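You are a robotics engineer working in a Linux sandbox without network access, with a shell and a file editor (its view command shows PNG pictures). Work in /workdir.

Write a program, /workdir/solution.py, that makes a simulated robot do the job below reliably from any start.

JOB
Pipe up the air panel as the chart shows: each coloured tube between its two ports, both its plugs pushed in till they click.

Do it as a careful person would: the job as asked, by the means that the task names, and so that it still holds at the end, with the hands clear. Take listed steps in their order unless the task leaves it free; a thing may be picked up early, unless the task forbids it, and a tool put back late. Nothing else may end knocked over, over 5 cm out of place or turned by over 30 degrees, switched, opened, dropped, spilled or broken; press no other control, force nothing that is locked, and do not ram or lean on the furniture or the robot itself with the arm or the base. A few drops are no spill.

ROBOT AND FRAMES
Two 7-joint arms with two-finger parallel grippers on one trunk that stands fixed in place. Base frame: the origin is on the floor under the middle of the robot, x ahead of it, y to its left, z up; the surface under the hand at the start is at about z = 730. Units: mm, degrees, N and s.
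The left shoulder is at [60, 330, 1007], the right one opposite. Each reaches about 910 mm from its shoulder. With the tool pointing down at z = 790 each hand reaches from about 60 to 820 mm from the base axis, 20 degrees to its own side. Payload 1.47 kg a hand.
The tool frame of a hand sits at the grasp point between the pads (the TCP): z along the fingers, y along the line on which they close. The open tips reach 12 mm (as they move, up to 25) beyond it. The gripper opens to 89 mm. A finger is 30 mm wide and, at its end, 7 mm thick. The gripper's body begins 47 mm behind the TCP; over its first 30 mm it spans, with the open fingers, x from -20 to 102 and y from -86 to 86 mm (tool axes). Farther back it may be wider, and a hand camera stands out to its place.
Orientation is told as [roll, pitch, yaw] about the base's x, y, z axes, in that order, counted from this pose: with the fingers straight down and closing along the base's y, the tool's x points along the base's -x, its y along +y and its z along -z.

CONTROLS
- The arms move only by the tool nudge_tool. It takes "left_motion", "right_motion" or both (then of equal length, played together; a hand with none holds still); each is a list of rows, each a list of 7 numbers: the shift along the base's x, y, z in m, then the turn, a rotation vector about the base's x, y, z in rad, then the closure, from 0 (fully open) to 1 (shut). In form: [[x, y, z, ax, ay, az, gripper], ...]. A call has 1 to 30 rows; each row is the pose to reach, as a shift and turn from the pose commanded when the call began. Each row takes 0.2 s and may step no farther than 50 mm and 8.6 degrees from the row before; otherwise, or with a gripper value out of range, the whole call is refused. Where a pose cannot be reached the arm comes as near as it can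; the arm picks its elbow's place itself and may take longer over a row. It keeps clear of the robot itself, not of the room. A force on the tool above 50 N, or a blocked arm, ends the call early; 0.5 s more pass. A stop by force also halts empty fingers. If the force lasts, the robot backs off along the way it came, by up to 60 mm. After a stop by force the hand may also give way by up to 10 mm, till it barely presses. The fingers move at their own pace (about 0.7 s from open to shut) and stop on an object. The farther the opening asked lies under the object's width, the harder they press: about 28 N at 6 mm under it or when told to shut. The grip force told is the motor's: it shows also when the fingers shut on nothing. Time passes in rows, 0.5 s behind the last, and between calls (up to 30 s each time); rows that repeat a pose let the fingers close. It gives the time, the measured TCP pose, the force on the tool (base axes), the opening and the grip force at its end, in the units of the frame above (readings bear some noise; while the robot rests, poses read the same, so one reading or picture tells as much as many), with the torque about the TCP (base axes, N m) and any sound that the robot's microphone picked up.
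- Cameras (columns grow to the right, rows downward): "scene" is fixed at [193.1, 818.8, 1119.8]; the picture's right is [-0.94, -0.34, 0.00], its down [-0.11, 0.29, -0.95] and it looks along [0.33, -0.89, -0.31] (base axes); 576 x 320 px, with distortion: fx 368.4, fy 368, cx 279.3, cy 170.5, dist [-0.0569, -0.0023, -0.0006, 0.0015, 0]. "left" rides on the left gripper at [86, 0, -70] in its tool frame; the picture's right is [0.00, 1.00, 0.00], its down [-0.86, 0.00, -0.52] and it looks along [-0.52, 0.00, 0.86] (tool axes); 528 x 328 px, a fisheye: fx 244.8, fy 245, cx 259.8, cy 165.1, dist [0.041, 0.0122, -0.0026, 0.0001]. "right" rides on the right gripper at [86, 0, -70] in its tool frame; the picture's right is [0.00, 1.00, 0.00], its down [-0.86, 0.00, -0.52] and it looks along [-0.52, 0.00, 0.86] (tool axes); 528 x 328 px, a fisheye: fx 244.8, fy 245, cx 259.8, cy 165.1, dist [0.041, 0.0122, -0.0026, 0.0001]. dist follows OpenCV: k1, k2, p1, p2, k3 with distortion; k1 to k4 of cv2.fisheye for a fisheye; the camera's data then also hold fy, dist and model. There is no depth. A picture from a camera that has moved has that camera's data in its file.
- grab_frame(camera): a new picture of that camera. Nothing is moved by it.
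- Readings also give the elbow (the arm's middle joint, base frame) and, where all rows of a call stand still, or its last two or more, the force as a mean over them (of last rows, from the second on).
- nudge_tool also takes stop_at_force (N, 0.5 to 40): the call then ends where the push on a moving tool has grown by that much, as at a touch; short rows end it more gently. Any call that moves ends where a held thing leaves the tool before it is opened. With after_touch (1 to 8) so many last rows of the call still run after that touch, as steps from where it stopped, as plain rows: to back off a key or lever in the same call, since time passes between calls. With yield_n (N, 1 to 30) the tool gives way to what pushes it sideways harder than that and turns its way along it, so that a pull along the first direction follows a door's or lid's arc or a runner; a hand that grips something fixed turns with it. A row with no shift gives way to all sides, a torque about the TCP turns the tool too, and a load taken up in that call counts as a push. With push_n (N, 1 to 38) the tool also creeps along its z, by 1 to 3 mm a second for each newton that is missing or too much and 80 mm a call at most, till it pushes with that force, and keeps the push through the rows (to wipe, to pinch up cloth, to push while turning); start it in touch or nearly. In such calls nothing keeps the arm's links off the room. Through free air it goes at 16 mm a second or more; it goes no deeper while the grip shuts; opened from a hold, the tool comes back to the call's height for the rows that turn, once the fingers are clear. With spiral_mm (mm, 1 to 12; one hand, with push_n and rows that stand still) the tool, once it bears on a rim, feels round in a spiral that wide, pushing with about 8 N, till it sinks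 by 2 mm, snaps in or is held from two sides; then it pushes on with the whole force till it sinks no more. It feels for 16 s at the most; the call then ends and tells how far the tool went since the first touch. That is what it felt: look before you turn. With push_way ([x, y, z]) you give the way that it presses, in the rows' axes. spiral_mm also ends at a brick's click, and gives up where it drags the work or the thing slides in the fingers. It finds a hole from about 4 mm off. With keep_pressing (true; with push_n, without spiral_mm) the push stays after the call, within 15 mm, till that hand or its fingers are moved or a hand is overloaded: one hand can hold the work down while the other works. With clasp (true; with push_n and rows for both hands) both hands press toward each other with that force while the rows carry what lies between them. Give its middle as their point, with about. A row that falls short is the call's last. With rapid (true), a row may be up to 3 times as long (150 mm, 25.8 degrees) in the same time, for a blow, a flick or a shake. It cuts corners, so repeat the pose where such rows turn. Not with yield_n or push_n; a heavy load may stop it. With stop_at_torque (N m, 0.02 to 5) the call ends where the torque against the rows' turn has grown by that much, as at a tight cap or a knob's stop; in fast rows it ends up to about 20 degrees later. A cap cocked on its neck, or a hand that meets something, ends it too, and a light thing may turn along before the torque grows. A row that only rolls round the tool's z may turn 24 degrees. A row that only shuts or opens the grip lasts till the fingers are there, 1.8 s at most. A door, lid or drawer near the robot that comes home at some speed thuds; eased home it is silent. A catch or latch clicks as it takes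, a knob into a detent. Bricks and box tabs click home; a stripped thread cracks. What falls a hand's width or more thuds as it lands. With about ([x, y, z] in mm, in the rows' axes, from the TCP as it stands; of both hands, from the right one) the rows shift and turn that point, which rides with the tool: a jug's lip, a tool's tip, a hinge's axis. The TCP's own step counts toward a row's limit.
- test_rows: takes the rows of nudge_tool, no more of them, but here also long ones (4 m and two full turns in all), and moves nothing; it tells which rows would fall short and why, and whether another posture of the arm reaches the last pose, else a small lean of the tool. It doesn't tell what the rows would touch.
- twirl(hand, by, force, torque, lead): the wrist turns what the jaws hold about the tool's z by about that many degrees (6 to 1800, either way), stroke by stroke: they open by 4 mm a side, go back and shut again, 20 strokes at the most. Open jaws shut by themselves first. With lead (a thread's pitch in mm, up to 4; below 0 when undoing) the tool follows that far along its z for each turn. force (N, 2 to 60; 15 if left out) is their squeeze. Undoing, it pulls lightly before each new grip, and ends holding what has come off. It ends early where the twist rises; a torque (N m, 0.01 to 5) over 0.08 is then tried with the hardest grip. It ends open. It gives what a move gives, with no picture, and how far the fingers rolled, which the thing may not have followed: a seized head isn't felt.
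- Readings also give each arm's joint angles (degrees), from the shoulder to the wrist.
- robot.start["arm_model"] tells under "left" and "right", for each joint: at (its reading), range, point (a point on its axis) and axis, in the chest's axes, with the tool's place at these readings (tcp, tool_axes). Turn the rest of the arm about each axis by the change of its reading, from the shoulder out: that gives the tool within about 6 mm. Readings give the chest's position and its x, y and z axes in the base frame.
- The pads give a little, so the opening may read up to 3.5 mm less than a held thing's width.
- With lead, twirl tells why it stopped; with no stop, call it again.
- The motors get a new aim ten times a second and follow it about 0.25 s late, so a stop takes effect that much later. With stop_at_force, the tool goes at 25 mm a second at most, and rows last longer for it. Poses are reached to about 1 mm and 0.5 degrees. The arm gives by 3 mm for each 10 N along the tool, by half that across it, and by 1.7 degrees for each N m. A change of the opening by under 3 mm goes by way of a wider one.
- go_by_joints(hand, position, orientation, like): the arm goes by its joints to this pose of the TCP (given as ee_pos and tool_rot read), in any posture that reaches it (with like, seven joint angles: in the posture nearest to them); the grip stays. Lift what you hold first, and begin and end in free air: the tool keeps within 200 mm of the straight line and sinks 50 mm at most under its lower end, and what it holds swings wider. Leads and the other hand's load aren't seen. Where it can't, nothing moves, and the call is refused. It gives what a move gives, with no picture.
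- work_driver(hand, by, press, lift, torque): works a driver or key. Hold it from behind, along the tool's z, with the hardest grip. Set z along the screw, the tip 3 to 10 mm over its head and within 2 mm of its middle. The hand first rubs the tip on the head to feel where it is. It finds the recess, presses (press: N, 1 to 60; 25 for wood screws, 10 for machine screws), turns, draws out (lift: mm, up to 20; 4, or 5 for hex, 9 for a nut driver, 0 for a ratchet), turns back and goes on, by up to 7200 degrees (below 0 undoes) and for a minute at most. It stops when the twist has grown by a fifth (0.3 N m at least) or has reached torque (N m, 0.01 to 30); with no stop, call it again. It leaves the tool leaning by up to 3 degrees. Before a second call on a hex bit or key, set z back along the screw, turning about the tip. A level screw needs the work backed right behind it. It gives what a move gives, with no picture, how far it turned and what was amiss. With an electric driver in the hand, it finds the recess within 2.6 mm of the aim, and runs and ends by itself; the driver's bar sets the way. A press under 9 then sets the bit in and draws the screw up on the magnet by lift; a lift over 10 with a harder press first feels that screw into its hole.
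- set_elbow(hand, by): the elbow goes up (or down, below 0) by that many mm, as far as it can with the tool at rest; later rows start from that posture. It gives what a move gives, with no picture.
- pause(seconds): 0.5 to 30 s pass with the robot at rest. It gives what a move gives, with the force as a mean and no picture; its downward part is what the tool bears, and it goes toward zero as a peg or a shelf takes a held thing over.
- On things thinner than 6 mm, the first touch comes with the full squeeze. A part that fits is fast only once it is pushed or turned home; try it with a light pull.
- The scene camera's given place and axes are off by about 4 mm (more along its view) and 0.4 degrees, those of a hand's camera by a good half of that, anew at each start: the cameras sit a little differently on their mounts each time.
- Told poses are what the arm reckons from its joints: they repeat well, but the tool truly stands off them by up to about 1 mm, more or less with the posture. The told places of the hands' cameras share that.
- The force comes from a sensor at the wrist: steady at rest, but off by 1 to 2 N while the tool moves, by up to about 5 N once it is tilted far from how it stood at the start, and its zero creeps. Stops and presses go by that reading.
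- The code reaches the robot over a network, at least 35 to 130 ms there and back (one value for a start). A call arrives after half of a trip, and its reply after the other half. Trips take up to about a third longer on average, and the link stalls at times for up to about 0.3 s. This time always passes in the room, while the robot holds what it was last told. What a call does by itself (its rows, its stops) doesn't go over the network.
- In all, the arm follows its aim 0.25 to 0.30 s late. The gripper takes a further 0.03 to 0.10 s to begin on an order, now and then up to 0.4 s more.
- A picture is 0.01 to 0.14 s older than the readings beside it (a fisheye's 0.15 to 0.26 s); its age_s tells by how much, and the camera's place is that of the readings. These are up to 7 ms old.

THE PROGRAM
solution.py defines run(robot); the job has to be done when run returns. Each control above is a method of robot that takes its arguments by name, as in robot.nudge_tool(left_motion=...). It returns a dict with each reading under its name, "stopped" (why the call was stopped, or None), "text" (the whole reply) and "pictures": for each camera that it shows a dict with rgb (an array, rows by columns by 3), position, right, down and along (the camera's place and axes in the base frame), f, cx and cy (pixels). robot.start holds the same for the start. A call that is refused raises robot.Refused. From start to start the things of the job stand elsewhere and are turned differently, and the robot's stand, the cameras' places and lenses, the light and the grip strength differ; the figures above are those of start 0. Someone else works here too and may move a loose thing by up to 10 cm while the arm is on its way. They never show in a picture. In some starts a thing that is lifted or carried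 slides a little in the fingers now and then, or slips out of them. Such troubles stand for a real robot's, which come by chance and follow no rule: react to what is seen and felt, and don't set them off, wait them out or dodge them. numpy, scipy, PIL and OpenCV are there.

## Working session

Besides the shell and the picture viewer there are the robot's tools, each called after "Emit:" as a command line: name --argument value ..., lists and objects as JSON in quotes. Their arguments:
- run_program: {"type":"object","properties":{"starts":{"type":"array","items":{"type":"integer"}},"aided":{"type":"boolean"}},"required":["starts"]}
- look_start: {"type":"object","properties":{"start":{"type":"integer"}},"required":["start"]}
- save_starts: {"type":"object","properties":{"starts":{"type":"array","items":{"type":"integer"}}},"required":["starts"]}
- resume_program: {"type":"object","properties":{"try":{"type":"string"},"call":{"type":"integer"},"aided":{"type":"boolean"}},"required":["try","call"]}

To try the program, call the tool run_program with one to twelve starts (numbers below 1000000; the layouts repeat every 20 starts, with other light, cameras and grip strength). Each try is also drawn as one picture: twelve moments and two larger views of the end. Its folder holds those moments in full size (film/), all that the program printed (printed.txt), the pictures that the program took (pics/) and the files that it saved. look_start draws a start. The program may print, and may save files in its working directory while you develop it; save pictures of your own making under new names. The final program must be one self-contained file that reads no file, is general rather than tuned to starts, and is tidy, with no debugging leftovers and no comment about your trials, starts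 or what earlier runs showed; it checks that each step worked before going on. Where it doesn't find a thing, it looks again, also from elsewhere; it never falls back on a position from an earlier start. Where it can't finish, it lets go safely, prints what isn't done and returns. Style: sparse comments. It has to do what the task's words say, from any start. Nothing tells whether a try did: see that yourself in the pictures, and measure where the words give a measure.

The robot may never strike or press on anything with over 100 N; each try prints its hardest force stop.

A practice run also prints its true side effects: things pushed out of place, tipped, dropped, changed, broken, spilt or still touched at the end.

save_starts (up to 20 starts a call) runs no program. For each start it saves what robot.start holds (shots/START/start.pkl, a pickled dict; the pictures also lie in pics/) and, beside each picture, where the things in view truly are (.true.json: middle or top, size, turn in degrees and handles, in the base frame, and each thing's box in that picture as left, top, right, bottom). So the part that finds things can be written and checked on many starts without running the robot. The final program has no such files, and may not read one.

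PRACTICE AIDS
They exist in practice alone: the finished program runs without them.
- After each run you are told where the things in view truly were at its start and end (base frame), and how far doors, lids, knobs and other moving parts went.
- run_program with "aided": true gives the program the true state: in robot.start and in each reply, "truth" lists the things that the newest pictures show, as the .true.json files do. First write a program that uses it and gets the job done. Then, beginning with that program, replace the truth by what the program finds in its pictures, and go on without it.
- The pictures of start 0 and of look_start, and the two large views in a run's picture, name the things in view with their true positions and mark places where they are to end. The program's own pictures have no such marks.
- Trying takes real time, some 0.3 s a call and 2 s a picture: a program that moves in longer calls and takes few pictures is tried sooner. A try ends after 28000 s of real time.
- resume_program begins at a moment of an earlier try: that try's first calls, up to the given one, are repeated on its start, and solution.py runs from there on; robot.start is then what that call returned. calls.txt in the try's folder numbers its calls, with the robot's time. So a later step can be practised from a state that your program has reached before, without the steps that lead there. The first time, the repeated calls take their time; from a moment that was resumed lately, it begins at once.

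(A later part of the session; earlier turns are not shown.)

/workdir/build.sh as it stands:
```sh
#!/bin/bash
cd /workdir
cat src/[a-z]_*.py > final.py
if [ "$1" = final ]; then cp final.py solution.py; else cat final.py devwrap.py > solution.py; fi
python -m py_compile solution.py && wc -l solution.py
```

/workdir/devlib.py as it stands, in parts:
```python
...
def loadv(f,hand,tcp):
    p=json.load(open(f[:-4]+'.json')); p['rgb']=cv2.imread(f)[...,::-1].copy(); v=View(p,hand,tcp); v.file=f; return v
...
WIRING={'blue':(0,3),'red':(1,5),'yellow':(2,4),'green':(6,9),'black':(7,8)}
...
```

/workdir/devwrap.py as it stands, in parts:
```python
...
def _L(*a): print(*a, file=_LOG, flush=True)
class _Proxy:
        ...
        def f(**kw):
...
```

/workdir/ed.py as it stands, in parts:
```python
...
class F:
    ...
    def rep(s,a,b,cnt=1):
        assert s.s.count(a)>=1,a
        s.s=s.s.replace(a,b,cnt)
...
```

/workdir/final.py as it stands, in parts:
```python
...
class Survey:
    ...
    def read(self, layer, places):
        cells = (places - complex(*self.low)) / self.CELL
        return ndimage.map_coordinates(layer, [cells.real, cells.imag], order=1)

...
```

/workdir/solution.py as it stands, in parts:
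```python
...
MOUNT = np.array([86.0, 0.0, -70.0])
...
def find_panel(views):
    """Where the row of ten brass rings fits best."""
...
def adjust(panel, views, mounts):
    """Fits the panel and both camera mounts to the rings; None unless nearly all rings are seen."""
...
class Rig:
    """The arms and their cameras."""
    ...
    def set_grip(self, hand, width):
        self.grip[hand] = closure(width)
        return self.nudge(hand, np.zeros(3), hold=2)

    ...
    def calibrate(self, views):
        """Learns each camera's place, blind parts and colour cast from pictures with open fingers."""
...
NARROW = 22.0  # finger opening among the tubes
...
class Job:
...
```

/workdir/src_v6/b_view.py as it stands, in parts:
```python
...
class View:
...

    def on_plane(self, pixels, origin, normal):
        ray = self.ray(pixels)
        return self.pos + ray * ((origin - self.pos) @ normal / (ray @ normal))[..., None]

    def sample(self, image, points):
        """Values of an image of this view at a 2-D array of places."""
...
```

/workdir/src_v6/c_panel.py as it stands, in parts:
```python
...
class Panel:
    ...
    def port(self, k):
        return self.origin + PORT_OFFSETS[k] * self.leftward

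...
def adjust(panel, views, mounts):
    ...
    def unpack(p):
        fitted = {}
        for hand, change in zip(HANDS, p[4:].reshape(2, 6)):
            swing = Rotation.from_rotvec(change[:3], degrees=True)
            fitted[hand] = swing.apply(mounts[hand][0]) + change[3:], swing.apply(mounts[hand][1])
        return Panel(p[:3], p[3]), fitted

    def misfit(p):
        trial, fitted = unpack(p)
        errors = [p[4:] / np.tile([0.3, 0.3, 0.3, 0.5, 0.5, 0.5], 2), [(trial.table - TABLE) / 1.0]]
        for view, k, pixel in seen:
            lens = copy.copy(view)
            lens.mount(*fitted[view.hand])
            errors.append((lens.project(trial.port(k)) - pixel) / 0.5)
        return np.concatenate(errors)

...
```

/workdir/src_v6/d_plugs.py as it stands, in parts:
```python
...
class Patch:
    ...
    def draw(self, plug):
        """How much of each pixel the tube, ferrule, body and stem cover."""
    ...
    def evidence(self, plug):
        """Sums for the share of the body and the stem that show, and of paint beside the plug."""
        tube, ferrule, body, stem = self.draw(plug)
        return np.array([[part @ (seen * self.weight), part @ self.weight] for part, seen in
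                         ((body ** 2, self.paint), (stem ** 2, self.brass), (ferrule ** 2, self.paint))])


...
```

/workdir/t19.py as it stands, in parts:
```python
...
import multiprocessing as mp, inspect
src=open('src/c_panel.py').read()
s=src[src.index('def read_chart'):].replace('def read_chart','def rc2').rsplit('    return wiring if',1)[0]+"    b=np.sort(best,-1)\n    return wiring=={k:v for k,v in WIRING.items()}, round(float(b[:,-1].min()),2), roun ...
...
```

```bash
cd /workdir; cat > /tmp/e2.py <<'EOF'
from ed import F
with F('src/b_view.py') as f:
    f.rep('''    def on_plane(self, pixels, origin, normal):
        ray = self.ray(pixels)
        return self.pos + ray * ((origin - self.pos) @ normal / (ray @ normal))[..., None]

''','')
with F('src/c_panel.py') as f:
    f.rep('trial, fitted = unpack(p)','guess, fitted = unpack(p)')
    f.rep('(trial.table','(guess.table')
    f.rep('trial.port(k)','guess.port(k)')
with F('src/d_plugs.py') as f:
    f.rep('tube, ferrule, body, stem = self.draw(plug)','_, ferrule, body, stem = self.draw(plug)')
EOF
PYTHONPATH=. python /tmp/e2.py; ./build.sh final; grep -n "on_plane\|trial" solution.py; md5sum solution.py; python -c "
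import random
random.seed(7)
print([random.randrange(1000,49999)*20+k for k in (1,2,5,8,13,17,19,0,3,6,7,10)])
print([random.randrange(1000,49999)*20+k for k in (4,9,11,12,14,15,16,18)])"
```

```text
1344 solution.py
86fd4a36c7040ad28b4d18c9fd0a5d7e  solution.py
[444441, 217722, 537505, 873188, 83293, 114957, 722399, 143360, 499303, 783866, 96027, 685110]
[301404, 69149, 132651, 588392, 568114, 111575, 335456, 138898]
```

Emit:
run_program --starts '[444441,217722,537505,873188,83293,114957,722399,143360,499303,783866,96027,685110]'

```text
start 444441: the program ran to its end; ended at 859 s after 372 calls; force stops 0; side effects: none; picture: runs/022_start444441/film.png
truly, at the start (base frame, mm): blue air tube middle [463.0, 37.0, 733.0]; blue plug middle [589.0, 86.0, 736.0], turned -88.0 degrees; blue plug middle [591.0, -4.0, 736.0], turned -88.0 degrees; red air tube middle [453.0, -273.0, 733.0]; red plug middle [542.0, -171.0, 736.0], turned -61.0 degrees; red plug middle [586.0, -250.0, 736.0], turned -61.0 degrees; yellow air tube middle [428.0, 501.0, 733.0]; yellow plug middle [561.0, 524.0, 736.0], turned -100.0 degrees; yellow plug middle [546.0, 435.0, 736.0], turned -100.0 degrees; green air tube middle [377.0, 310.0, 733.0]; green plug middle [506.0, 349.0, 736.0], turned -93.0 degrees; green plug middle [502.0, 259.0, 736.0], turned -93.0 degrees; black air tube middle [366.0, 59.0, 734.0]; black plug middle [469.0, 145.0, 736.0], turned -69.0 degrees; black plug middle [501.0, 62.0, 736.0], turned -70.0 degrees
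truly, at the end (base frame, mm): blue air tube middle [520.0, 334.0, 752.0]; blue plug middle [624.0, 480.0, 775.0], turned -90.0 degrees; blue plug middle [624.0, 195.0, 775.0], turned -90.0 degrees; red air tube middle [518.0, 252.0, 756.0]; red plug middle [624.0, 395.0, 775.0], turned -90.0 degrees; red plug middle [624.0, 110.0, 775.0], turned -90.0 degrees; yellow air tube middle [504.0, 236.0, 749.0]; yellow plug middle [624.0, 290.0, 775.0], turned -90.0 degrees; yellow plug middle [624.0, 150.0, 775.0], turned -90.0 degrees; green air tube middle [511.0, -51.0, 752.0]; green plug middle [624.0, 70.0, 775.0], turned -90.0 degrees; green plug middle [624.0, -170.0, 775.0], turned -90.0 degrees; black air tube middle [500.0, 1.0, 753.0]; black plug middle [624.0, 30.0, 775.0], turned -90.0 degrees; black plug middle [624.0, -40.0, 775.0], turned -90.0 degrees

start 217722: the program ran to its end; ended at 715 s after 336 calls; force stops 0; side effects: none; picture: runs/022_start217722/film.png
truly, at the start (base frame, mm): blue air tube middle [393.0, -11.0, 736.0]; blue plug middle [527.0, -15.0, 736.0], turned -113.0 degrees; blue plug middle [492.0, -98.0, 736.0], turned -113.0 degrees; red air tube middle [269.0, -387.0, 731.0]; red plug middle [381.0, -312.0, 736.0], turned -76.0 degrees; red plug middle [403.0, -399.0, 736.0], turned -76.0 degrees; yellow air tube middle [362.0, 148.0, 733.0]; yellow plug middle [479.0, 202.0, 736.0], turned -83.0 degrees; yellow plug middle [498.0, 113.0, 736.0], turned -83.0 degrees; green air tube middle [307.0, 27.0, 733.0]; green plug middle [392.0, 145.0, 737.0], turned -54.0 degrees; green plug middle [446.0, 26.0, 736.0], turned -68.0 degrees; black air tube middle [323.0, -203.0, 733.0]; black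 plug middle [454.0, -169.0, 736.0], turned -95.0 degrees; black plug middle [446.0, -259.0, 736.0], turned -95.0 degrees
truly, at the end (base frame, mm): blue air tube middle [470.0, 136.0, 754.0]; blue plug middle [574.0, 280.0, 775.0], turned -90.0 degrees; blue plug middle [574.0, -5.0, 775.0], turned -90.0 degrees; red air tube middle [468.0, 52.0, 755.0]; red plug middle [574.0, 195.0, 775.0], turned -90.0 degrees; red plug middle [574.0, -90.0, 775.0], turned -90.0 degrees; yellow air tube middle [453.0, 26.0, 748.0]; yellow plug middle [574.0, 90.0, 775.0], turned -90.0 degrees; yellow plug middle [574.0, -50.0, 775.0], turned -90.0 degrees; green air tube middle [460.0, -249.0, 755.0]; green plug middle [574.0, -130.0, 775.0], turned -90.0 degrees; green plug middle [574.0, -370.0, 775.0], turned -90.0 degrees; black air tube middle [451.0, -217.0, 751.0]; black plug middle [574.0, -170.0, 775.0], turned -90.0 degrees; black plug middle [574.0, -240.0, 775.0], turned -90.0 degrees

start 537505: the program ran to its end; ended at 809 s after 371 calls; force stops 0; side effects: none; picture: runs/022_start537505/film.png
truly, at the start (base frame, mm): blue air tube middle [316.0, 137.0, 733.0]; blue plug middle [444.0, 181.0, 736.0], turned -90.0 degrees; blue plug middle [443.0, 91.0, 736.0], turned -90.0 degrees; red air tube middle [269.0, -217.0, 733.0]; red plug middle [373.0, -131.0, 736.0], turned -69.0 degrees; red plug middle [404.0, -215.0, 736.0], turned -69.0 degrees; yellow air tube middle [338.0, 483.0, 733.0]; yellow plug middle [471.0, 507.0, 736.0], turned -99.0 degrees; yellow plug middle [457.0, 418.0, 736.0], turned -99.0 degrees; green air tube middle [270.0, 283.0, 733.0]; green plug middle [401.0, 313.0, 736.0], turned -97.0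 degrees; green plug middle [391.0, 224.0, 736.0], turned -97.0 degrees; black air tube middle [260.0, 25.0, 733.0]; black plug middle [351.0, 126.0, 737.0], turned -61.0 degrees; black plug middle [394.0, 47.0, 736.0], turned -61.0 degrees; tube chart middle [785.0, 65.0, 863.0], turned -96.0 degrees
truly, at the end (base frame, mm): blue air tube middle [419.0, 336.0, 753.0]; blue plug middle [524.0, 480.0, 775.0], turned -90.0 degrees; blue plug middle [524.0, 195.0, 775.0], turned -90.0 degrees; red air tube middle [418.0, 251.0, 756.0]; red plug middle [524.0, 395.0, 775.0], turned -90.0 degrees; red plug middle [524.0, 110.0, 775.0], turned -90.0 degrees; yellow air tube middle [402.0, 220.0, 749.0]; yellow plug middle [524.0, 290.0, 775.0], turned -90.0 degrees; yellow plug middle [524.0, 150.0, 775.0], turned -90.0 degrees; green air tube middle [411.0, -49.0, 754.0]; green plug middle [524.0, 70.0, 775.0], turned -90.0 degrees; green plug middle [524.0, -170.0, 774.0], turned -89.0 degrees; black air tube middle [400.0, -8.0, 750.0]; black plug middle [524.0, 30.0, 775.0], turned -90.0 degrees; black plug middle [524.0, -40.0, 774.0], turned -90.0 degrees

start 873188: the program ran to its end; ended at 760 s after 344 calls; force stops 0; side effects: none; picture: runs/022_start873188/film.png
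truly, at the start (base frame, mm): blue air tube middle [443.0, 143.0, 734.0]; blue plug middle [552.0, 221.0, 736.0], turned -72.0 degrees; blue plug middle [579.0, 134.0, 736.0], turned -73.0 degrees; red air tube middle [460.0, -88.0, 733.0]; red plug middle [591.0, -119.0, 736.0], turned -123.0 degrees; red plug middle [543.0, -195.0, 736.0], turned -123.0 degrees; yellow air tube middle [439.0, 442.0, 733.0]; yellow plug middle [521.0, 550.0, 736.0], turned -57.0 degrees; yellow plug middle [570.0, 475.0, 736.0], turned -57.0 degrees; green air tube middle [408.0, 298.0, 733.0]; green plug middle [523.0, 368.0, 736.0], turned -79.0 degrees; green plug middle [541.0, 279.0, 736.0], turned -79.0 degrees; black air tube middle [407.0, 61.0, 734.0]; black plug middle [541.0, 80.0, 737.0], turned -102.0 degrees; black plug middle [523.0, -9.0, 736.0], turned -103.0 degrees; tube chart middle [872.0, 147.0, 863.0], turned -78.0 degrees
truly, at the end (base frame, mm): blue air tube middle [519.0, 337.0, 753.0]; blue plug middle [624.0, 480.0, 775.0], turned -90.0 degrees; blue plug middle [624.0, 195.0, 775.0], turned -90.0 degrees; red air tube middle [518.0, 254.0, 756.0]; red plug middle [624.0, 395.0, 775.0], turned -90.0 degrees; red plug middle [624.0, 110.0, 775.0], turned -90.0 degrees; yellow air tube middle [501.0, 222.0, 751.0]; yellow plug middle [624.0, 290.0, 775.0], turned -90.0 degrees; yellow plug middle [624.0, 150.0, 775.0], turned -90.0 degrees; green air tube middle [511.0, -51.0, 753.0]; green plug middle [624.0, 70.0, 775.0], turned -90.0 degrees; green plug middle [624.0, -170.0, 775.0], turned -90.0 degrees; black air tube middle [501.0, -6.0, 749.0]; black plug middle [624.0, 30.0, 775.0], turned -90.0 degrees; black plug middle [624.0, -40.0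, 775.0], turned -90.0 degrees

start 83293: the program ran to its end; ended at 791 s after 385 calls; force stops 0; side effects: none; picture: runs/022_start83293/film.png
truly, at the start (base frame, mm): blue air tube middle [332.0, -37.0, 733.0]; blue plug middle [431.0, 56.0, 736.0], turned -66.0 degrees; blue plug middle [467.0, -26.0, 736.0], turned -66.0 degrees; red air tube middle [264.0, -220.0, 733.0]; red plug middle [369.0, -136.0, 736.0], turned -71.0 degrees; red plug middle [399.0, -221.0, 736.0], turned -71.0 degrees; yellow air tube middle [290.0, 309.0, 734.0]; yellow plug middle [398.0, 391.0, 736.0], turned -72.0 degrees; yellow plug middle [426.0, 305.0, 737.0], turned -73.0 degrees; green air tube middle [366.0, 242.0, 733.0]; green plug middle [495.0, 283.0, 736.0], turned -92.0 degrees; green plug middle [492.0, 193.0, 736.0], turned -92.0 degrees; black air tube middle [253.0, -41.0, 733.0]; black plug middle [358.0, 41.0, 736.0], turned -76.0 degrees; black plug middle [388.0, -43.0, 736.0], turned -68.0 degrees
truly, at the end (base frame, mm): blue air tube middle [420.0, 236.0, 751.0]; blue plug middle [524.0, 380.0, 775.0], turned -90.0 degrees; blue plug middle [524.0, 95.0, 775.0], turned -90.0 degrees; red air tube middle [418.0, 153.0, 759.0]; red plug middle [523.0, 10.0, 775.0], turned 90.0 degrees; red plug middle [524.0, 295.0, 775.0], turned 90.0 degrees; yellow air tube middle [401.0, 125.0, 751.0]; yellow plug middle [524.0, 190.0, 775.0], turned -90.0 degrees; yellow plug middle [524.0, 50.0, 775.0], turned -90.0 degrees; green air tube middle [410.0, -151.0, 754.0]; green plug middle [524.0, -30.0, 775.0], turned -90.0 degrees; green plug middle [524.0, -270.0, 775.0], turned -90.0 degrees; black air tube middle [401.0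, -114.0, 749.0]; black plug middle [524.0, -70.0, 775.0], turned -90.0 degrees; black plug middle [524.0, -140.0, 775.0], turned -90.0 degrees

start 114957: the program ran to its end; ended at 737 s after 349 calls; force stops 0; side effects: none; picture: runs/022_start114957/film.png
truly, at the start (base frame, mm): blue air tube middle [422.0, 44.0, 734.0]; blue plug middle [510.0, 147.0, 736.0], turned -59.0 degrees; blue plug middle [555.0, 69.0, 736.0], turned -64.0 degrees; red air tube middle [385.0, -103.0, 734.0]; red plug middle [514.0, -62.0, 736.0], turned -93.0 degrees; red plug middle [511.0, -152.0, 736.0], turned -92.0 degrees; yellow air tube middle [437.0, 510.0, 733.0]; yellow plug middle [570.0, 484.0, 736.0], turned -121.0 degrees; yellow plug middle [524.0, 406.0, 736.0], turned -121.0 degrees; green air tube middle [322.0, 107.0, 731.0]; green plug middle [437.0, 177.0, 736.0], turned -78.0 degrees; green plug middle [456.0, 91.0, 737.0], turned -78.0 degrees; black air tube middle [452.0, -41.0, 734.0]; black plug middle [589.0, -28.0, 736.0], turned -105.0 degrees; black plug middle [564.0, -114.0, 736.0], turned -102.0 degrees
truly, at the end (base frame, mm): blue air tube middle [519.0, 285.0, 754.0]; blue plug middle [624.0, 430.0, 775.0], turned -90.0 degrees; blue plug middle [624.0, 145.0, 775.0], turned -90.0 degrees; red air tube middle [519.0, 205.0, 754.0]; red plug middle [624.0, 345.0, 775.0], turned -90.0 degrees; red plug middle [624.0, 60.0, 775.0], turned -90.0 degrees; yellow air tube middle [501.0, 167.0, 750.0]; yellow plug middle [624.0, 240.0, 775.0], turned -90.0 degrees; yellow plug middle [624.0, 100.0, 775.0], turned -90.0 degrees; green air tube middle [511.0, -101.0, 752.0]; green plug middle [624.0, 20.0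, 775.0], turned -90.0 degrees; green plug middle [624.0, -220.0, 775.0], turned -90.0 degrees; black air tube middle [500.0, -64.0, 751.0]; black plug middle [624.0, -20.0, 775.0], turned -90.0 degrees; black plug middle [624.0, -90.0, 775.0], turned -90.0 degrees

start 722399: the program ran to its end; ended at 779 s after 372 calls; force stops 0; side effects: none; picture: runs/022_start722399/film.png
truly, at the start (base frame, mm): blue air tube middle [449.0, 32.0, 733.0]; blue plug middle [552.0, 119.0, 736.0], turned -69.0 degrees; blue plug middle [584.0, 35.0, 736.0], turned -69.0 degrees; red air tube middle [406.0, -220.0, 733.0]; red plug middle [532.0, -172.0, 736.0], turned -89.0 degrees; red plug middle [534.0, -262.0, 736.0], turned -89.0 degrees; yellow air tube middle [492.0, 500.0, 733.0]; yellow plug middle [627.0, 494.0, 736.0], turned -112.0 degrees; yellow plug middle [593.0, 410.0, 736.0], turned -112.0 degrees; green air tube middle [413.0, 167.0, 733.0]; green plug middle [510.0, 261.0, 736.0], turned -65.0 degrees; green plug middle [547.0, 180.0, 736.0], turned -65.0 degrees; black air tube middle [502.0, -122.0, 736.0]; black plug middle [603.0, -38.0, 736.0], turned -68.0 degrees; black plug middle [637.0, -122.0, 736.0], turned -68.0 degrees
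truly, at the end (base frame, mm): blue air tube middle [569.0, 286.0, 753.0]; blue plug middle [674.0, 430.0, 775.0], turned -90.0 degrees; blue plug middle [674.0, 145.0, 775.0], turned -90.0 degrees; red air tube middle [568.0, 202.0, 757.0]; red plug middle [674.0, 345.0, 775.0], turned -90.0 degrees; red plug middle [674.0, 60.0, 775.0], turned -90.0 degrees; yellow air tube middle [553.0, 180.0, 749.0]; yellow plug middle [674.0, 240.0, 775.0], turned -90.0 degrees; yellow plug middle [674.0, 100.0, 775.0], turned -90.0 degrees; green air tube middle [562.0, -99.0, 752.0]; green plug middle [674.0, 20.0, 775.0], turned -90.0 degrees; green plug middle [674.0, -220.0, 775.0], turned -90.0 degrees; black air tube middle [552.0, -45.0, 753.0]; black plug middle [674.0, -20.0, 775.0], turned -90.0 degrees; black plug middle [674.0, -90.0, 775.0], turned -90.0 degrees

start 143360: the program ran to its end; ended at 894 s after 406 calls; force stops 0; side effects: none; picture: runs/022_start143360/film.png
truly, at the start (base frame, mm): blue air tube middle [421.0, 26.0, 735.0]; blue plug middle [547.0, 61.0, 736.0], turned -92.0 degrees; blue plug middle [551.0, -22.0, 737.0], turned -92.0 degrees; red air tube middle [456.0, -377.0, 733.0]; red plug middle [556.0, -286.0, 736.0], turned -67.0 degrees; red plug middle [591.0, -369.0, 736.0], turned -67.0 degrees; yellow air tube middle [310.0, 295.0, 730.0]; yellow plug middle [430.0, 355.0, 736.0], turned -82.0 degrees; yellow plug middle [442.0, 267.0, 736.0], turned -82.0 degrees; green air tube middle [458.0, 32.0, 734.0]; green plug middle [561.0, 123.0, 736.0], turned -67.0 degrees; green plug middle [591.0, 37.0, 736.0], turned -68.0 degrees; black air tube middle [421.0, -186.0, 733.0]; black plug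 middle [501.0, -77.0, 736.0], turned -56.0 degrees; black plug middle [551.0, -152.0, 736.0], turned -56.0 degrees
truly, at the end (base frame, mm): blue air tube middle [520.0, 187.0, 752.0]; blue plug middle [624.0, 330.0, 775.0], turned -90.0 degrees; blue plug middle [624.0, 45.0, 775.0], turned -90.0 degrees; red air tube middle [518.0, 101.0, 757.0]; red plug middle [624.0, 245.0, 775.0], turned -90.0 degrees; red plug middle [624.0, -40.0, 775.0], turned -90.0 degrees; yellow air tube middle [502.0, 76.0, 750.0]; yellow plug middle [624.0, 140.0, 775.0], turned -90.0 degrees; yellow plug middle [624.0, 0.0, 775.0], turned -90.0 degrees; green air tube middle [531.0, -199.0, 767.0]; green plug middle [624.0, -320.0, 775.0], turned 93.0 degrees; green plug middle [624.0, -80.0, 775.0], turned 90.0 degrees; black air tube middle [500.0, -154.0, 751.0]; black plug middle [624.0, -120.0, 775.0], turned -90.0 degrees; black plug middle [624.0, -190.0, 775.0], turned -90.0 degrees

start 499303: the program ran to its end; ended at 772 s after 356 calls; force stops 0; side effects: none; picture: runs/022_start499303/film.png
truly, at the start (base frame, mm): blue air tube middle [330.0, -32.0, 734.0]; blue plug middle [456.0, 9.0, 736.0], turned -86.0 degrees; blue plug middle [460.0, -79.0, 736.0], turned -96.0 degrees; red air tube middle [286.0, -315.0, 732.0]; red plug middle [393.0, -233.0, 736.0], turned -72.0 degrees; red plug middle [421.0, -318.0, 736.0], turned -72.0 degrees; yellow air tube middle [363.0, 329.0, 733.0]; yellow plug middle [498.0, 337.0, 736.0], turned -106.0 degrees; yellow plug middle [474.0, 251.0, 736.0], turned -106.0 degrees; green air tube middle [270.0, 51.0, 733.0]; green plug middle [370.0, 157.0, 736.0], turned -52.0 degrees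; green plug middle [391.0, 69.0, 736.0], turned -59.0 degrees; black air tube middle [397.0, -61.0, 733.0]; black plug middle [535.0, -72.0, 736.0], turned -112.0 degrees; black plug middle [491.0, -153.0, 736.0], turned -111.0 degrees
truly, at the end (base frame, mm): blue air tube middle [470.0, 188.0, 751.0]; blue plug middle [574.0, 330.0, 775.0], turned -90.0 degrees; blue plug middle [574.0, 45.0, 775.0], turned -90.0 degrees; red air tube middle [469.0, 102.0, 752.0]; red plug middle [574.0, 245.0, 775.0], turned -90.0 degrees; red plug middle [574.0, -40.0, 775.0], turned -90.0 degrees; yellow air tube middle [452.0, 74.0, 752.0]; yellow plug middle [574.0, 140.0, 775.0], turned -90.0 degrees; yellow plug middle [574.0, 0.0, 775.0], turned -90.0 degrees; green air tube middle [460.0, -199.0, 755.0]; green plug middle [574.0, -80.0, 775.0], turned -90.0 degrees; green plug middle [574.0, -320.0, 775.0], turned -91.0 degrees; black air tube middle [450.0, -150.0, 751.0]; black plug middle [574.0, -120.0, 775.0], turned -90.0 degrees; black plug middle [574.0, -190.0, 775.0], turned -90.0 degrees

start 783866: the program ran to its end; ended at 694 s after 335 calls; force stops 0; side effects: none; picture: runs/022_start783866/film.png
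truly, at the start (base frame, mm): blue air tube middle [397.0, 16.0, 733.0]; blue plug middle [532.0, 21.0, 736.0], turned -104.0 degrees; blue plug middle [505.0, -65.0, 736.0], turned -107.0 degrees; red air tube middle [342.0, -253.0, 732.0]; red plug middle [477.0, -253.0, 736.0], turned -109.0 degrees; red plug middle [448.0, -338.0, 736.0], turned -109.0 degrees; yellow air tube middle [340.0, 317.0, 732.0]; yellow plug middle [462.0, 376.0, 736.0], turned -83.0 degrees; yellow plug middle [472.0, 288.0, 736.0], turned -83.0 degrees; green air tube middle [384.0, 99.0, 735.0]; green plug middle [489.0, 195.0, 736.0], turned -61.0 degrees; green plug middle [507.0, 114.0, 736.0], turned -58.0 degrees; black air tube middle [444.0, -151.0, 733.0]; black plug middle [574.0, -113.0, 736.0], turned -93.0 degrees; black plug middle [569.0, -203.0, 736.0], turned -93.0 degrees
truly, at the end (base frame, mm): blue air tube middle [520.0, 188.0, 752.0]; blue plug middle [624.0, 330.0, 775.0], turned -90.0 degrees; blue plug middle [624.0, 45.0, 775.0], turned -90.0 degrees; red air tube middle [518.0, 102.0, 757.0]; red plug middle [624.0, 245.0, 775.0], turned -90.0 degrees; red plug middle [624.0, -40.0, 775.0], turned -90.0 degrees; yellow air tube middle [502.0, 76.0, 750.0]; yellow plug middle [624.0, 140.0, 775.0], turned -90.0 degrees; yellow plug middle [624.0, 0.0, 775.0], turned -90.0 degrees; green air tube middle [510.0, -201.0, 755.0]; green plug middle [624.0, -80.0, 775.0], turned -90.0 degrees; green plug middle [624.0, -320.0, 775.0], turned -90.0 degrees; black air tube middle [500.0, -163.0, 751.0]; black plug middle [624.0, -120.0, 775.0], turned -90.0 degrees; black plug middle [624.0, -190.0, 775.0], turned -90.0 degrees

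start 96027: the program ran to its end; ended at 816 s after 381 calls; force stops 0; side effects: none; picture: runs/022_start96027/film.png
truly, at the start (base frame, mm): blue air tube middle [311.0, 104.0, 734.0]; blue plug middle [439.0, 105.0, 736.0], turned -114.0 degrees; blue plug middle [421.0, 13.0, 736.0], turned -114.0 degrees; red air tube middle [338.0, -167.0, 734.0]; red plug middle [468.0, -202.0, 736.0], turned -125.0 degrees; red plug middle [418.0, -276.0, 736.0], turned -125.0 degrees; yellow air tube middle [259.0, 299.0, 734.0]; yellow plug middle [354.0, 406.0, 736.0], turned -56.0 degrees; yellow plug middle [385.0, 320.0, 736.0], turned -60.0 degrees; green air tube middle [291.0, 205.0, 735.0]; green plug middle [419.0, 249.0, 736.0], turned -91.0 degrees; green plug middle [418.0, 165.0, 736.0], turned -86.0 degrees; black air tube middle [276.0, -59.0, 733.0]; black plug middle [410.0, -42.0, 736.0], turned -102.0 degrees; black plug middle [390.0, -130.0, 736.0], turned -97.0 degrees; tube chart middle [792.0, 81.0, 863.0], turned -100.0 degrees
truly, at the end (base frame, mm): blue air tube middle [419.0, 237.0, 754.0]; blue plug middle [524.0, 380.0, 775.0], turned -90.0 degrees; blue plug middle [524.0, 95.0, 775.0], turned -90.0 degrees; red air tube middle [418.0, 153.0, 758.0]; red plug middle [523.0, 10.0, 775.0], turned 90.0 degrees; red plug middle [524.0, 295.0, 775.0], turned 90.0 degrees; yellow air tube middle [401.0, 119.0, 751.0]; yellow plug middle [524.0, 190.0, 775.0], turned -90.0 degrees; yellow plug middle [524.0, 50.0, 775.0], turned -90.0 degrees; green air tube middle [412.0, -145.0, 749.0]; green plug middle [524.0, -30.0, 775.0], turned -90.0 degrees; green plug middle [524.0, -270.0, 775.0], turned -90.0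 degrees; black air tube middle [401.0, -101.0, 752.0]; black plug middle [524.0, -70.0, 775.0], turned -90.0 degrees; black plug middle [524.0, -140.0, 775.0], turned -90.0 degrees

start 685110: the program ran to its end; ended at 752 s after 358 calls; force stops 0; side effects: none; picture: runs/022_start685110/film.png
truly, at the start (base frame, mm): blue air tube middle [334.0, 22.0, 733.0]; blue plug middle [448.0, 91.0, 736.0], turned -83.0 degrees; blue plug middle [469.0, 3.0, 736.0], turned -79.0 degrees; red air tube middle [265.0, -154.0, 733.0]; red plug middle [385.0, -91.0, 736.0], turned -81.0 degrees; red plug middle [398.0, -180.0, 736.0], turned -81.0 degrees; yellow air tube middle [351.0, 560.0, 733.0]; yellow plug middle [485.0, 544.0, 736.0], turned -116.0 degrees; yellow plug middle [445.0, 463.0, 736.0], turned -116.0 degrees; green air tube middle [341.0, 362.0, 733.0]; green plug middle [476.0, 364.0, 736.0], turned -108.0 degrees; green plug middle [447.0, 279.0, 736.0], turned -108.0 degrees; black air tube middle [262.0, 6.0, 733.0]; black plug middle [389.0, 52.0, 736.0], turned -90.0 degrees; black plug middle [389.0, -38.0, 736.0], turned -90.0 degrees
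truly, at the end (base frame, mm): blue air tube middle [420.0, 334.0, 753.0]; blue plug middle [524.0, 480.0, 775.0], turned -90.0 degrees; blue plug middle [524.0, 195.0, 775.0], turned -90.0 degrees; red air tube middle [419.0, 252.0, 753.0]; red plug middle [524.0, 395.0, 775.0], turned -90.0 degrees; red plug middle [524.0, 110.0, 775.0], turned -90.0 degrees; yellow air tube middle [402.0, 212.0, 751.0]; yellow plug middle [524.0, 290.0, 775.0], turned -90.0 degrees; yellow plug middle [524.0, 150.0, 775.0], turned -90.0 degrees; green air tube middle [411.0, -54.0, 755.0]; green plug middle [524.0, -170.0, 775.0], turned 90.0 degrees; green plug middle [524.0, 70.0, 775.0], turned 90.0 degrees; black air tube middle [400.0, -6.0, 752.0]; black plug middle [524.0, 30.0, 775.0], turned -90.0 degrees; black plug middle [524.0, -40.0, 775.0], turned -90.0 degrees
```

View /workdir/runs/022_start83293/film.png

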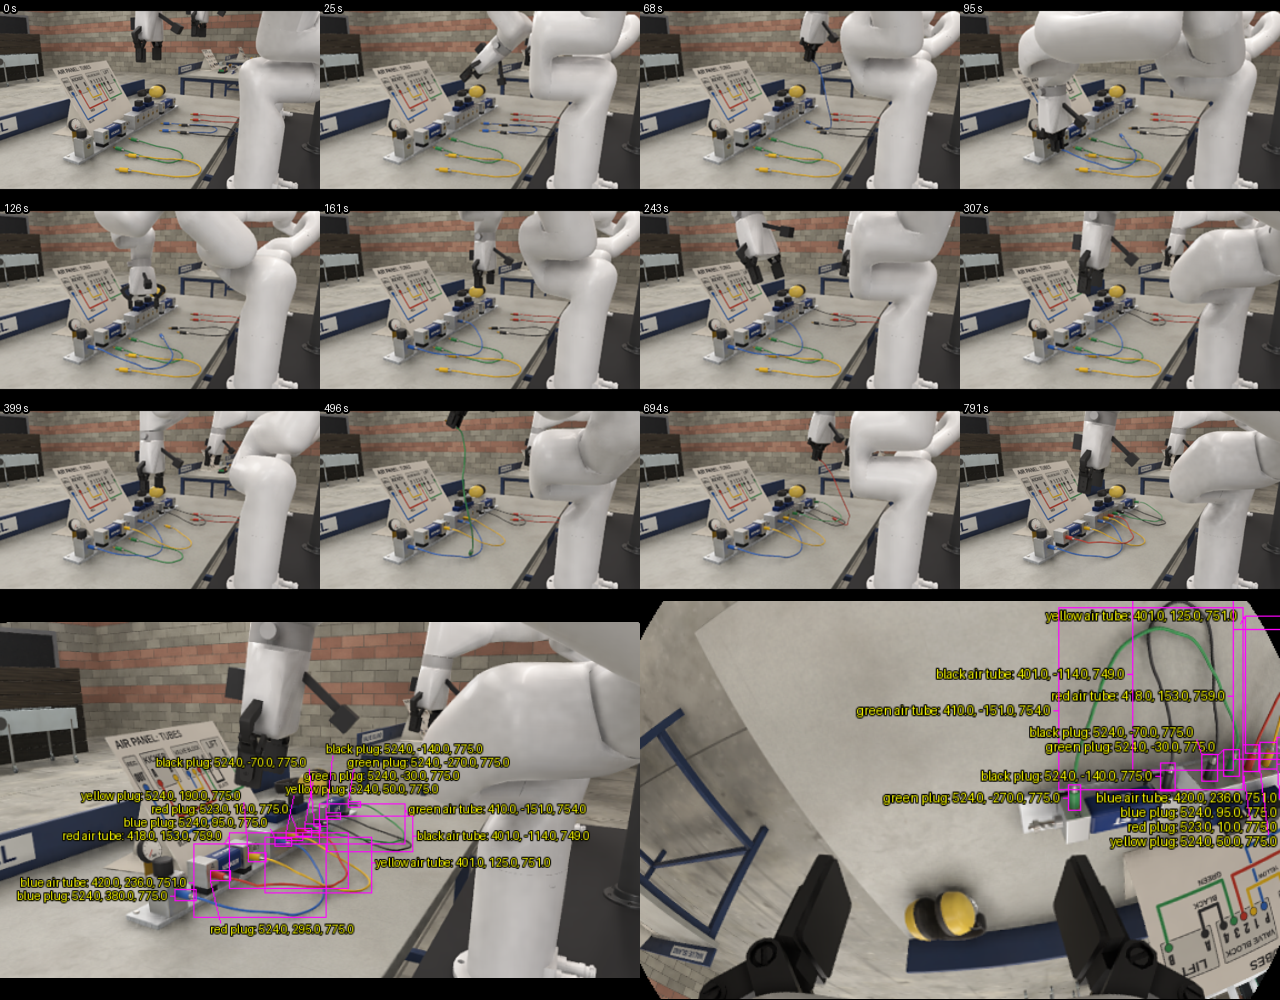

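```bash
cd /workdir; for d in runs/022_*; do echo $d $(wc -c < $d/printed.txt) $(tail -1 $d/calls.txt) $(ls $d/pics | wc -l); done; cat runs/022_start83293/printed.txt; ls runs/022_start83293; ls shots | head -3; python - <<'EOF'
import json,glob
f=sorted(glob.glob('/workdir/shots/*/pics/*.true.json')+glob.glob('/workdir/shots/*/*.true.json'))[0]
print(f, open(f).read()[:900])
EOF
```

```text
runs/022_start114957 0 349 736.8 s go_by_joints 172
runs/022_start143360 0 406 893.8 s nudge_tool 220
runs/022_start217722 0 336 715.1 s nudge_tool 172
runs/022_start444441 0 372 859.4 s nudge_tool 184
runs/022_start499303 0 356 771.9 s go_by_joints 180
runs/022_start537505 0 371 809.1 s nudge_tool 180
runs/022_start685110 0 358 752.1 s nudge_tool 180
runs/022_start722399 0 372 779.1 s go_by_joints 184
runs/022_start783866 0 335 693.7 s nudge_tool 172
runs/022_start83293 0 385 790.5 s nudge_tool 202
runs/022_start873188 0 344 759.5 s go_by_joints 172
runs/022_start96027 0 381 816.2 s nudge_tool 192
calls.txt
film
film.png
pics
printed.txt
solution.py
0
1
10
/workdir/shots/0/pics/000_left.true.json {"time_s": 0.0, "things": [{"name": "blue air tube", "centre": [421.0, 26.0, 735.0], "corners": [[525.0, 62.0, 736.0], [349.0, 64.0, 733.0], [344.0, 4.0, 732.0], [529.0, -21.0, 737.0]], "top_z": 737.0, "box": [136, 29, 200, 144]}, {"name": "blue plug", "centre": [547.0, 61.0, 736.0], "size": [13.0, 13.0, 48.0], "yaw": -92.0, "tilt": 90, "foot_top_z": [730.0, 743.0], "box": [191, 140, 199, 163]}, {"name": "blue plug", "centre": [551.0, -22.0, 737.0], "size": [13.0, 13.0, 48.0], "yaw": -92.0, "tilt": 89, "foot_top_z": [729.0, 744.0], "box": [150, 143, 159, 165]}, {"name": "red air tube", "centre": [456.0, -377.0, 733.0], "corners": [[570.0, -378.0, 736.0], [536.0, -295.0, 736.0], [373.0, -374.0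, 732.0], [401.0, -435.0, 732.0]], "top_z": 737.0, "box": [-6, 74, 59, 164]}, {"name": "red plug", "centre": [556.0, -286.0, 736.0], "size": [13.0, 13.0, 48.0], "yaw": -67.0, "tilt": 90, "foot_top_z"
```

```bash
cd /workdir; sed -n '/^def loadv/,/^def /p' devlib.py | head -20; head -30 devlib.py | cut -c1-160; for s in 83293 96027; do awk '{printf "%s:%s ", $1, substr($4,1,1)}' runs/022_start$s/calls.txt | tail -c 620; echo; done; ls runs/022_start83293/pics | head -24 | tr '\n' ' '; cat runs/022_start83293/pics/$(ls runs/022_start83293/pics | grep json | sed -n 6p)
```

```text
def loadv(f,hand,tcp):
    p=json.load(open(f[:-4]+'.json')); p['rgb']=cv2.imread(f)[...,::-1].copy(); v=View(p,hand,tcp); v.file=f; return v
def truth0(s):
import json,glob,pickle,sys,time
ns={}
for f in sorted(glob.glob('/workdir/src/[a-y]_*.py')): exec(compile(open(f).read(),f,'exec'),globals())
np.set_printoptions(precision=2,suppress=True,linewidth=170)
def loadv(f,hand,tcp):
    p=json.load(open(f[:-4]+'.json')); p['rgb']=cv2.imread(f)[...,::-1].copy(); v=View(p,hand,tcp); v.file=f; return v
def truth0(s):
    T={}
    for c in ('scene','left','right'):
        for t in json.load(open(f'/workdir/shots/{s%20}/pics/000_{c}.true.json'))['things']:
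            if 'plug' in t['name']: T[(t['name'].split()[0],tuple(t['centre']))]=t['yaw']+90
    return [(k[0],np.array(k[1]),y) for k,y in T.items()]
class Dummy: start={}
def startup7(d):
    meta=pickle.load(open(d+'/views.pkl','rb')); fs=sorted(f for f in glob.glob(d+'/pics/*.png') if 'scene' not in f)
    vs=[loadv(f,m['hand'],m['tcp']) for f,m in zip(fs,meta)]
    rig=Rig(Dummy); rig.calibrate(vs[:10]); p=find_panel(vs[:6]); p,rig.mounts=adjust(p,vs[:10],rig.mounts)
    for v in vs: rig.prepare(v)
    return rig,p,vs
BGR={'red':(0,0,255),'blue':(255,0,0),'green':(0,160,0),'yellow':(0,200,230),'black':(0,0,0)}
def top(sv,plugs=(),paths=(),z=2):
    im=np.full((*sv.line.shape[1:],3),255,np.float32)
    for k,c in enumerate(COLOURS):
        a=.7*ramp(sv.line[k],.15,.7)[...,None]; im=im*(1-a)+a*np.array(BGR[c])
    im=cv2.resize(im.astype(np.uint8),None,fx=z,fy=z,interpolation=cv2.INTER_LINEAR)
    px=lambda p:(int((p[1]-sv.low[1])/sv.CELL*z+z/2),int((p[0]-sv.low[0])/sv.CELL*z+z/2))
    for P in paths:
        for p in P[::3]: cv2.circle(im,px(p),1,(255,0,255) if p[2]<sv.panel.table+12 else (255,200,0),-1)
    for p in plugs:
        cv2.arrowedLine(im,px(p.at(-24)),px(p.at(34)),(255,0,255),1,tipLength=.15)
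n 283:n 284:n 285:n 286:n 287:g 288:g 289:n 290:g 291:g 292:n 293:g 294:g 295:n 296:g 297:g 298:n 299:g 300:g 301:n 302:g 303:g 304:n 305:t 306:n 307:n 308:n 309:n 310:n 311:n 312:n 313:n 314:n 315:n 316:n 317:n 318:g 319:g 320:n 321:g 322:g 323:n 324:t 325:n 326:g 327:n 328:g 329:n 330:n 331:n 332:n 333:n 334:n 335:n 336:n 337:n 338:n 339:n 340:n 341:g 342:n 343:n 344:n 345:n 346:n 347:n 348:n 349:n 350:n 351:g 352:g 353:n 354:g 355:g 356:n 357:t 358:n 359:g 360:n 361:g 362:n 363:n 364:n 365:n 366:n 367:n 368:n 369:n 370:g 371:n 372:n 373:n 374:n 375:n 376:n 377:n 378:n 379:n 380:g 381:g 382:n 383:g 384:g 385:n 
n 279:n 280:n 281:n 282:n 283:n 284:n 285:n 286:n 287:g 288:g 289:n 290:g 291:g 292:n 293:t 294:n 295:g 296:n 297:g 298:n 299:n 300:n 301:n 302:n 303:n 304:n 305:n 306:n 307:n 308:n 309:n 310:n 311:n 312:n 313:n 314:g 315:g 316:n 317:g 318:g 319:n 320:t 321:n 322:g 323:n 324:g 325:n 326:n 327:n 328:n 329:n 330:n 331:n 332:n 333:n 334:n 335:n 336:n 337:g 338:n 339:n 340:n 341:n 342:n 343:n 344:n 345:n 346:n 347:g 348:g 349:n 350:g 351:g 352:n 353:t 354:n 355:g 356:n 357:g 358:n 359:n 360:n 361:n 362:n 363:n 364:n 365:n 366:g 367:n 368:n 369:n 370:n 371:n 372:n 373:n 374:n 375:n 376:g 377:g 378:n 379:g 380:g 381:n 
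000_left.json 000_left.png 000_right.json 000_right.png 000_scene.json 000_scene.png 005_left.json 005_left.png 006_right.json 006_right.png 009_left.json 009_left.png 010_right.json 010_right.png 012_left.json 012_left.png 013_right.json 013_right.png 016_left.json 016_left.png 017_right.json 017_right.png 021_left.json 021_left.png {"position": [288.4, 247.7, 907.1], "right": [-0.007, 1.0, 0.0006], "down": [0.4021, 0.0023, 0.9156], "along": [0.9156, 0.0067, -0.4021], "f": 244.8, "cx": 259.8, "cy": 165.1, "fy": 245.0, "dist": [0.041, 0.0122, -0.0026, 0.0001], "model": "fisheye", "age_s": 0.196}
```

```bash
cd /workdir; cat > state2.py <<'EOF'
from devlib import *
import base64,zlib
d='/workdir/runs/'+sys.argv[1]; seated=eval(sys.argv[2])
fs=sorted(f for f in glob.glob(d+'/pics/*.png') if 'scene' not in f)[:10]
vs=[loadv(f,'left' if 'left' in f else 'right',[0,0,0]) for f in fs]
for v in vs: v.tcp=v.pos-MOUNT@v.tool
rig=Rig(Dummy); rig.calibrate(vs); p=find_panel(vs[:6]); p,rig.mounts=adjust(p,vs,rig.mounts)
print(p)
blob=base64.b64encode(zlib.compress(pickle.dumps((rig.mounts,rig.clear,rig.white,p.origin,p.yaw,seated,WIRING)))).decode()
open('solution.py','a').write('_STATE = %r\n'%blob)
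EOF
cp solution.py sol_022.py; ./build.sh && python state2.py 022_start83293 "[0,2,3,4,6,7,8,9]" && cat >> solution.py <<'EOF'
_bed = Job.bed_in
def _tr(self, tag):
    self.rig.robot.grab_frame(camera='scene')
    _L('   TRUTH', tag, [(t['centre'], t['yaw'], t.get('tilt')) for t in _T.get('truth', []) if t['name'] == 'red plug'])
def _bed2(self, hand):
    _tr(self, 'click'); _bed(self, hand); _tr(self, 'bedded')
Job.bed_in = _bed2
_sg = Job.withdraw
def _w2(self, hand):
    self.rig.set_grip(hand, NARROW + 2); _tr(self, 'open'); _sg(self, hand); _tr(self, 'gone')
Job.withdraw = _w2
EOF
python -m py_compile solution.py
```

```text
1482 solution.py
Panel(origin=array([534.68,  49.17, 774.79]), yaw=np.float64(0.02822701653866935))
```

Emit:
resume_program --try "022_start83293" --call 316 --aided true

```text
start 83293: the program ran to its end; ended at 911 s after 161 calls; force stops 0; side effects: none; picture: runs/023_start83293/film.png
truly, at the start (base frame, mm): blue air tube middle [332.0, -37.0, 733.0]; blue plug middle [431.0, 56.0, 736.0], turned -66.0 degrees; blue plug middle [467.0, -26.0, 736.0], turned -66.0 degrees; red air tube middle [264.0, -220.0, 733.0]; red plug middle [369.0, -136.0, 736.0], turned -71.0 degrees; red plug middle [399.0, -221.0, 736.0], turned -71.0 degrees; yellow air tube middle [290.0, 309.0, 734.0]; yellow plug middle [398.0, 391.0, 736.0], turned -72.0 degrees; yellow plug middle [426.0, 305.0, 737.0], turned -73.0 degrees; green air tube middle [366.0, 242.0, 733.0]; green plug middle [495.0, 283.0, 736.0], turned -92.0 degrees; green plug middle [492.0, 193.0, 736.0], turned -92.0 degrees; black air tube middle [253.0, -41.0, 733.0]; black plug middle [358.0, 41.0, 736.0], turned -76.0 degrees; black plug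 middle [388.0, -43.0, 736.0], turned -68.0 degrees
truly, at the end (base frame, mm): blue air tube middle [420.0, 236.0, 751.0]; blue plug middle [524.0, 380.0, 775.0], turned -90.0 degrees; blue plug middle [524.0, 95.0, 775.0], turned -90.0 degrees; red air tube middle [419.0, 152.0, 758.0]; red plug middle [524.0, 10.0, 775.0], turned 90.0 degrees; red plug middle [524.0, 295.0, 775.0], turned 90.0 degrees; yellow air tube middle [401.0, 126.0, 751.0]; yellow plug middle [524.0, 190.0, 774.0], turned -90.0 degrees; yellow plug middle [524.0, 50.0, 775.0], turned -90.0 degrees; green air tube middle [411.0, -149.0, 753.0]; green plug middle [524.0, -30.0, 775.0], turned -90.0 degrees; green plug middle [524.0, -270.0, 775.0], turned -90.0 degrees; black air tube middle [400.0, -104.0, 748.0]; black plug middle [524.0, -70.0, 774.0], turned -91.0 degrees; black plug middle [524.0, -140.0, 775.0], turned -90.0 degrees
```

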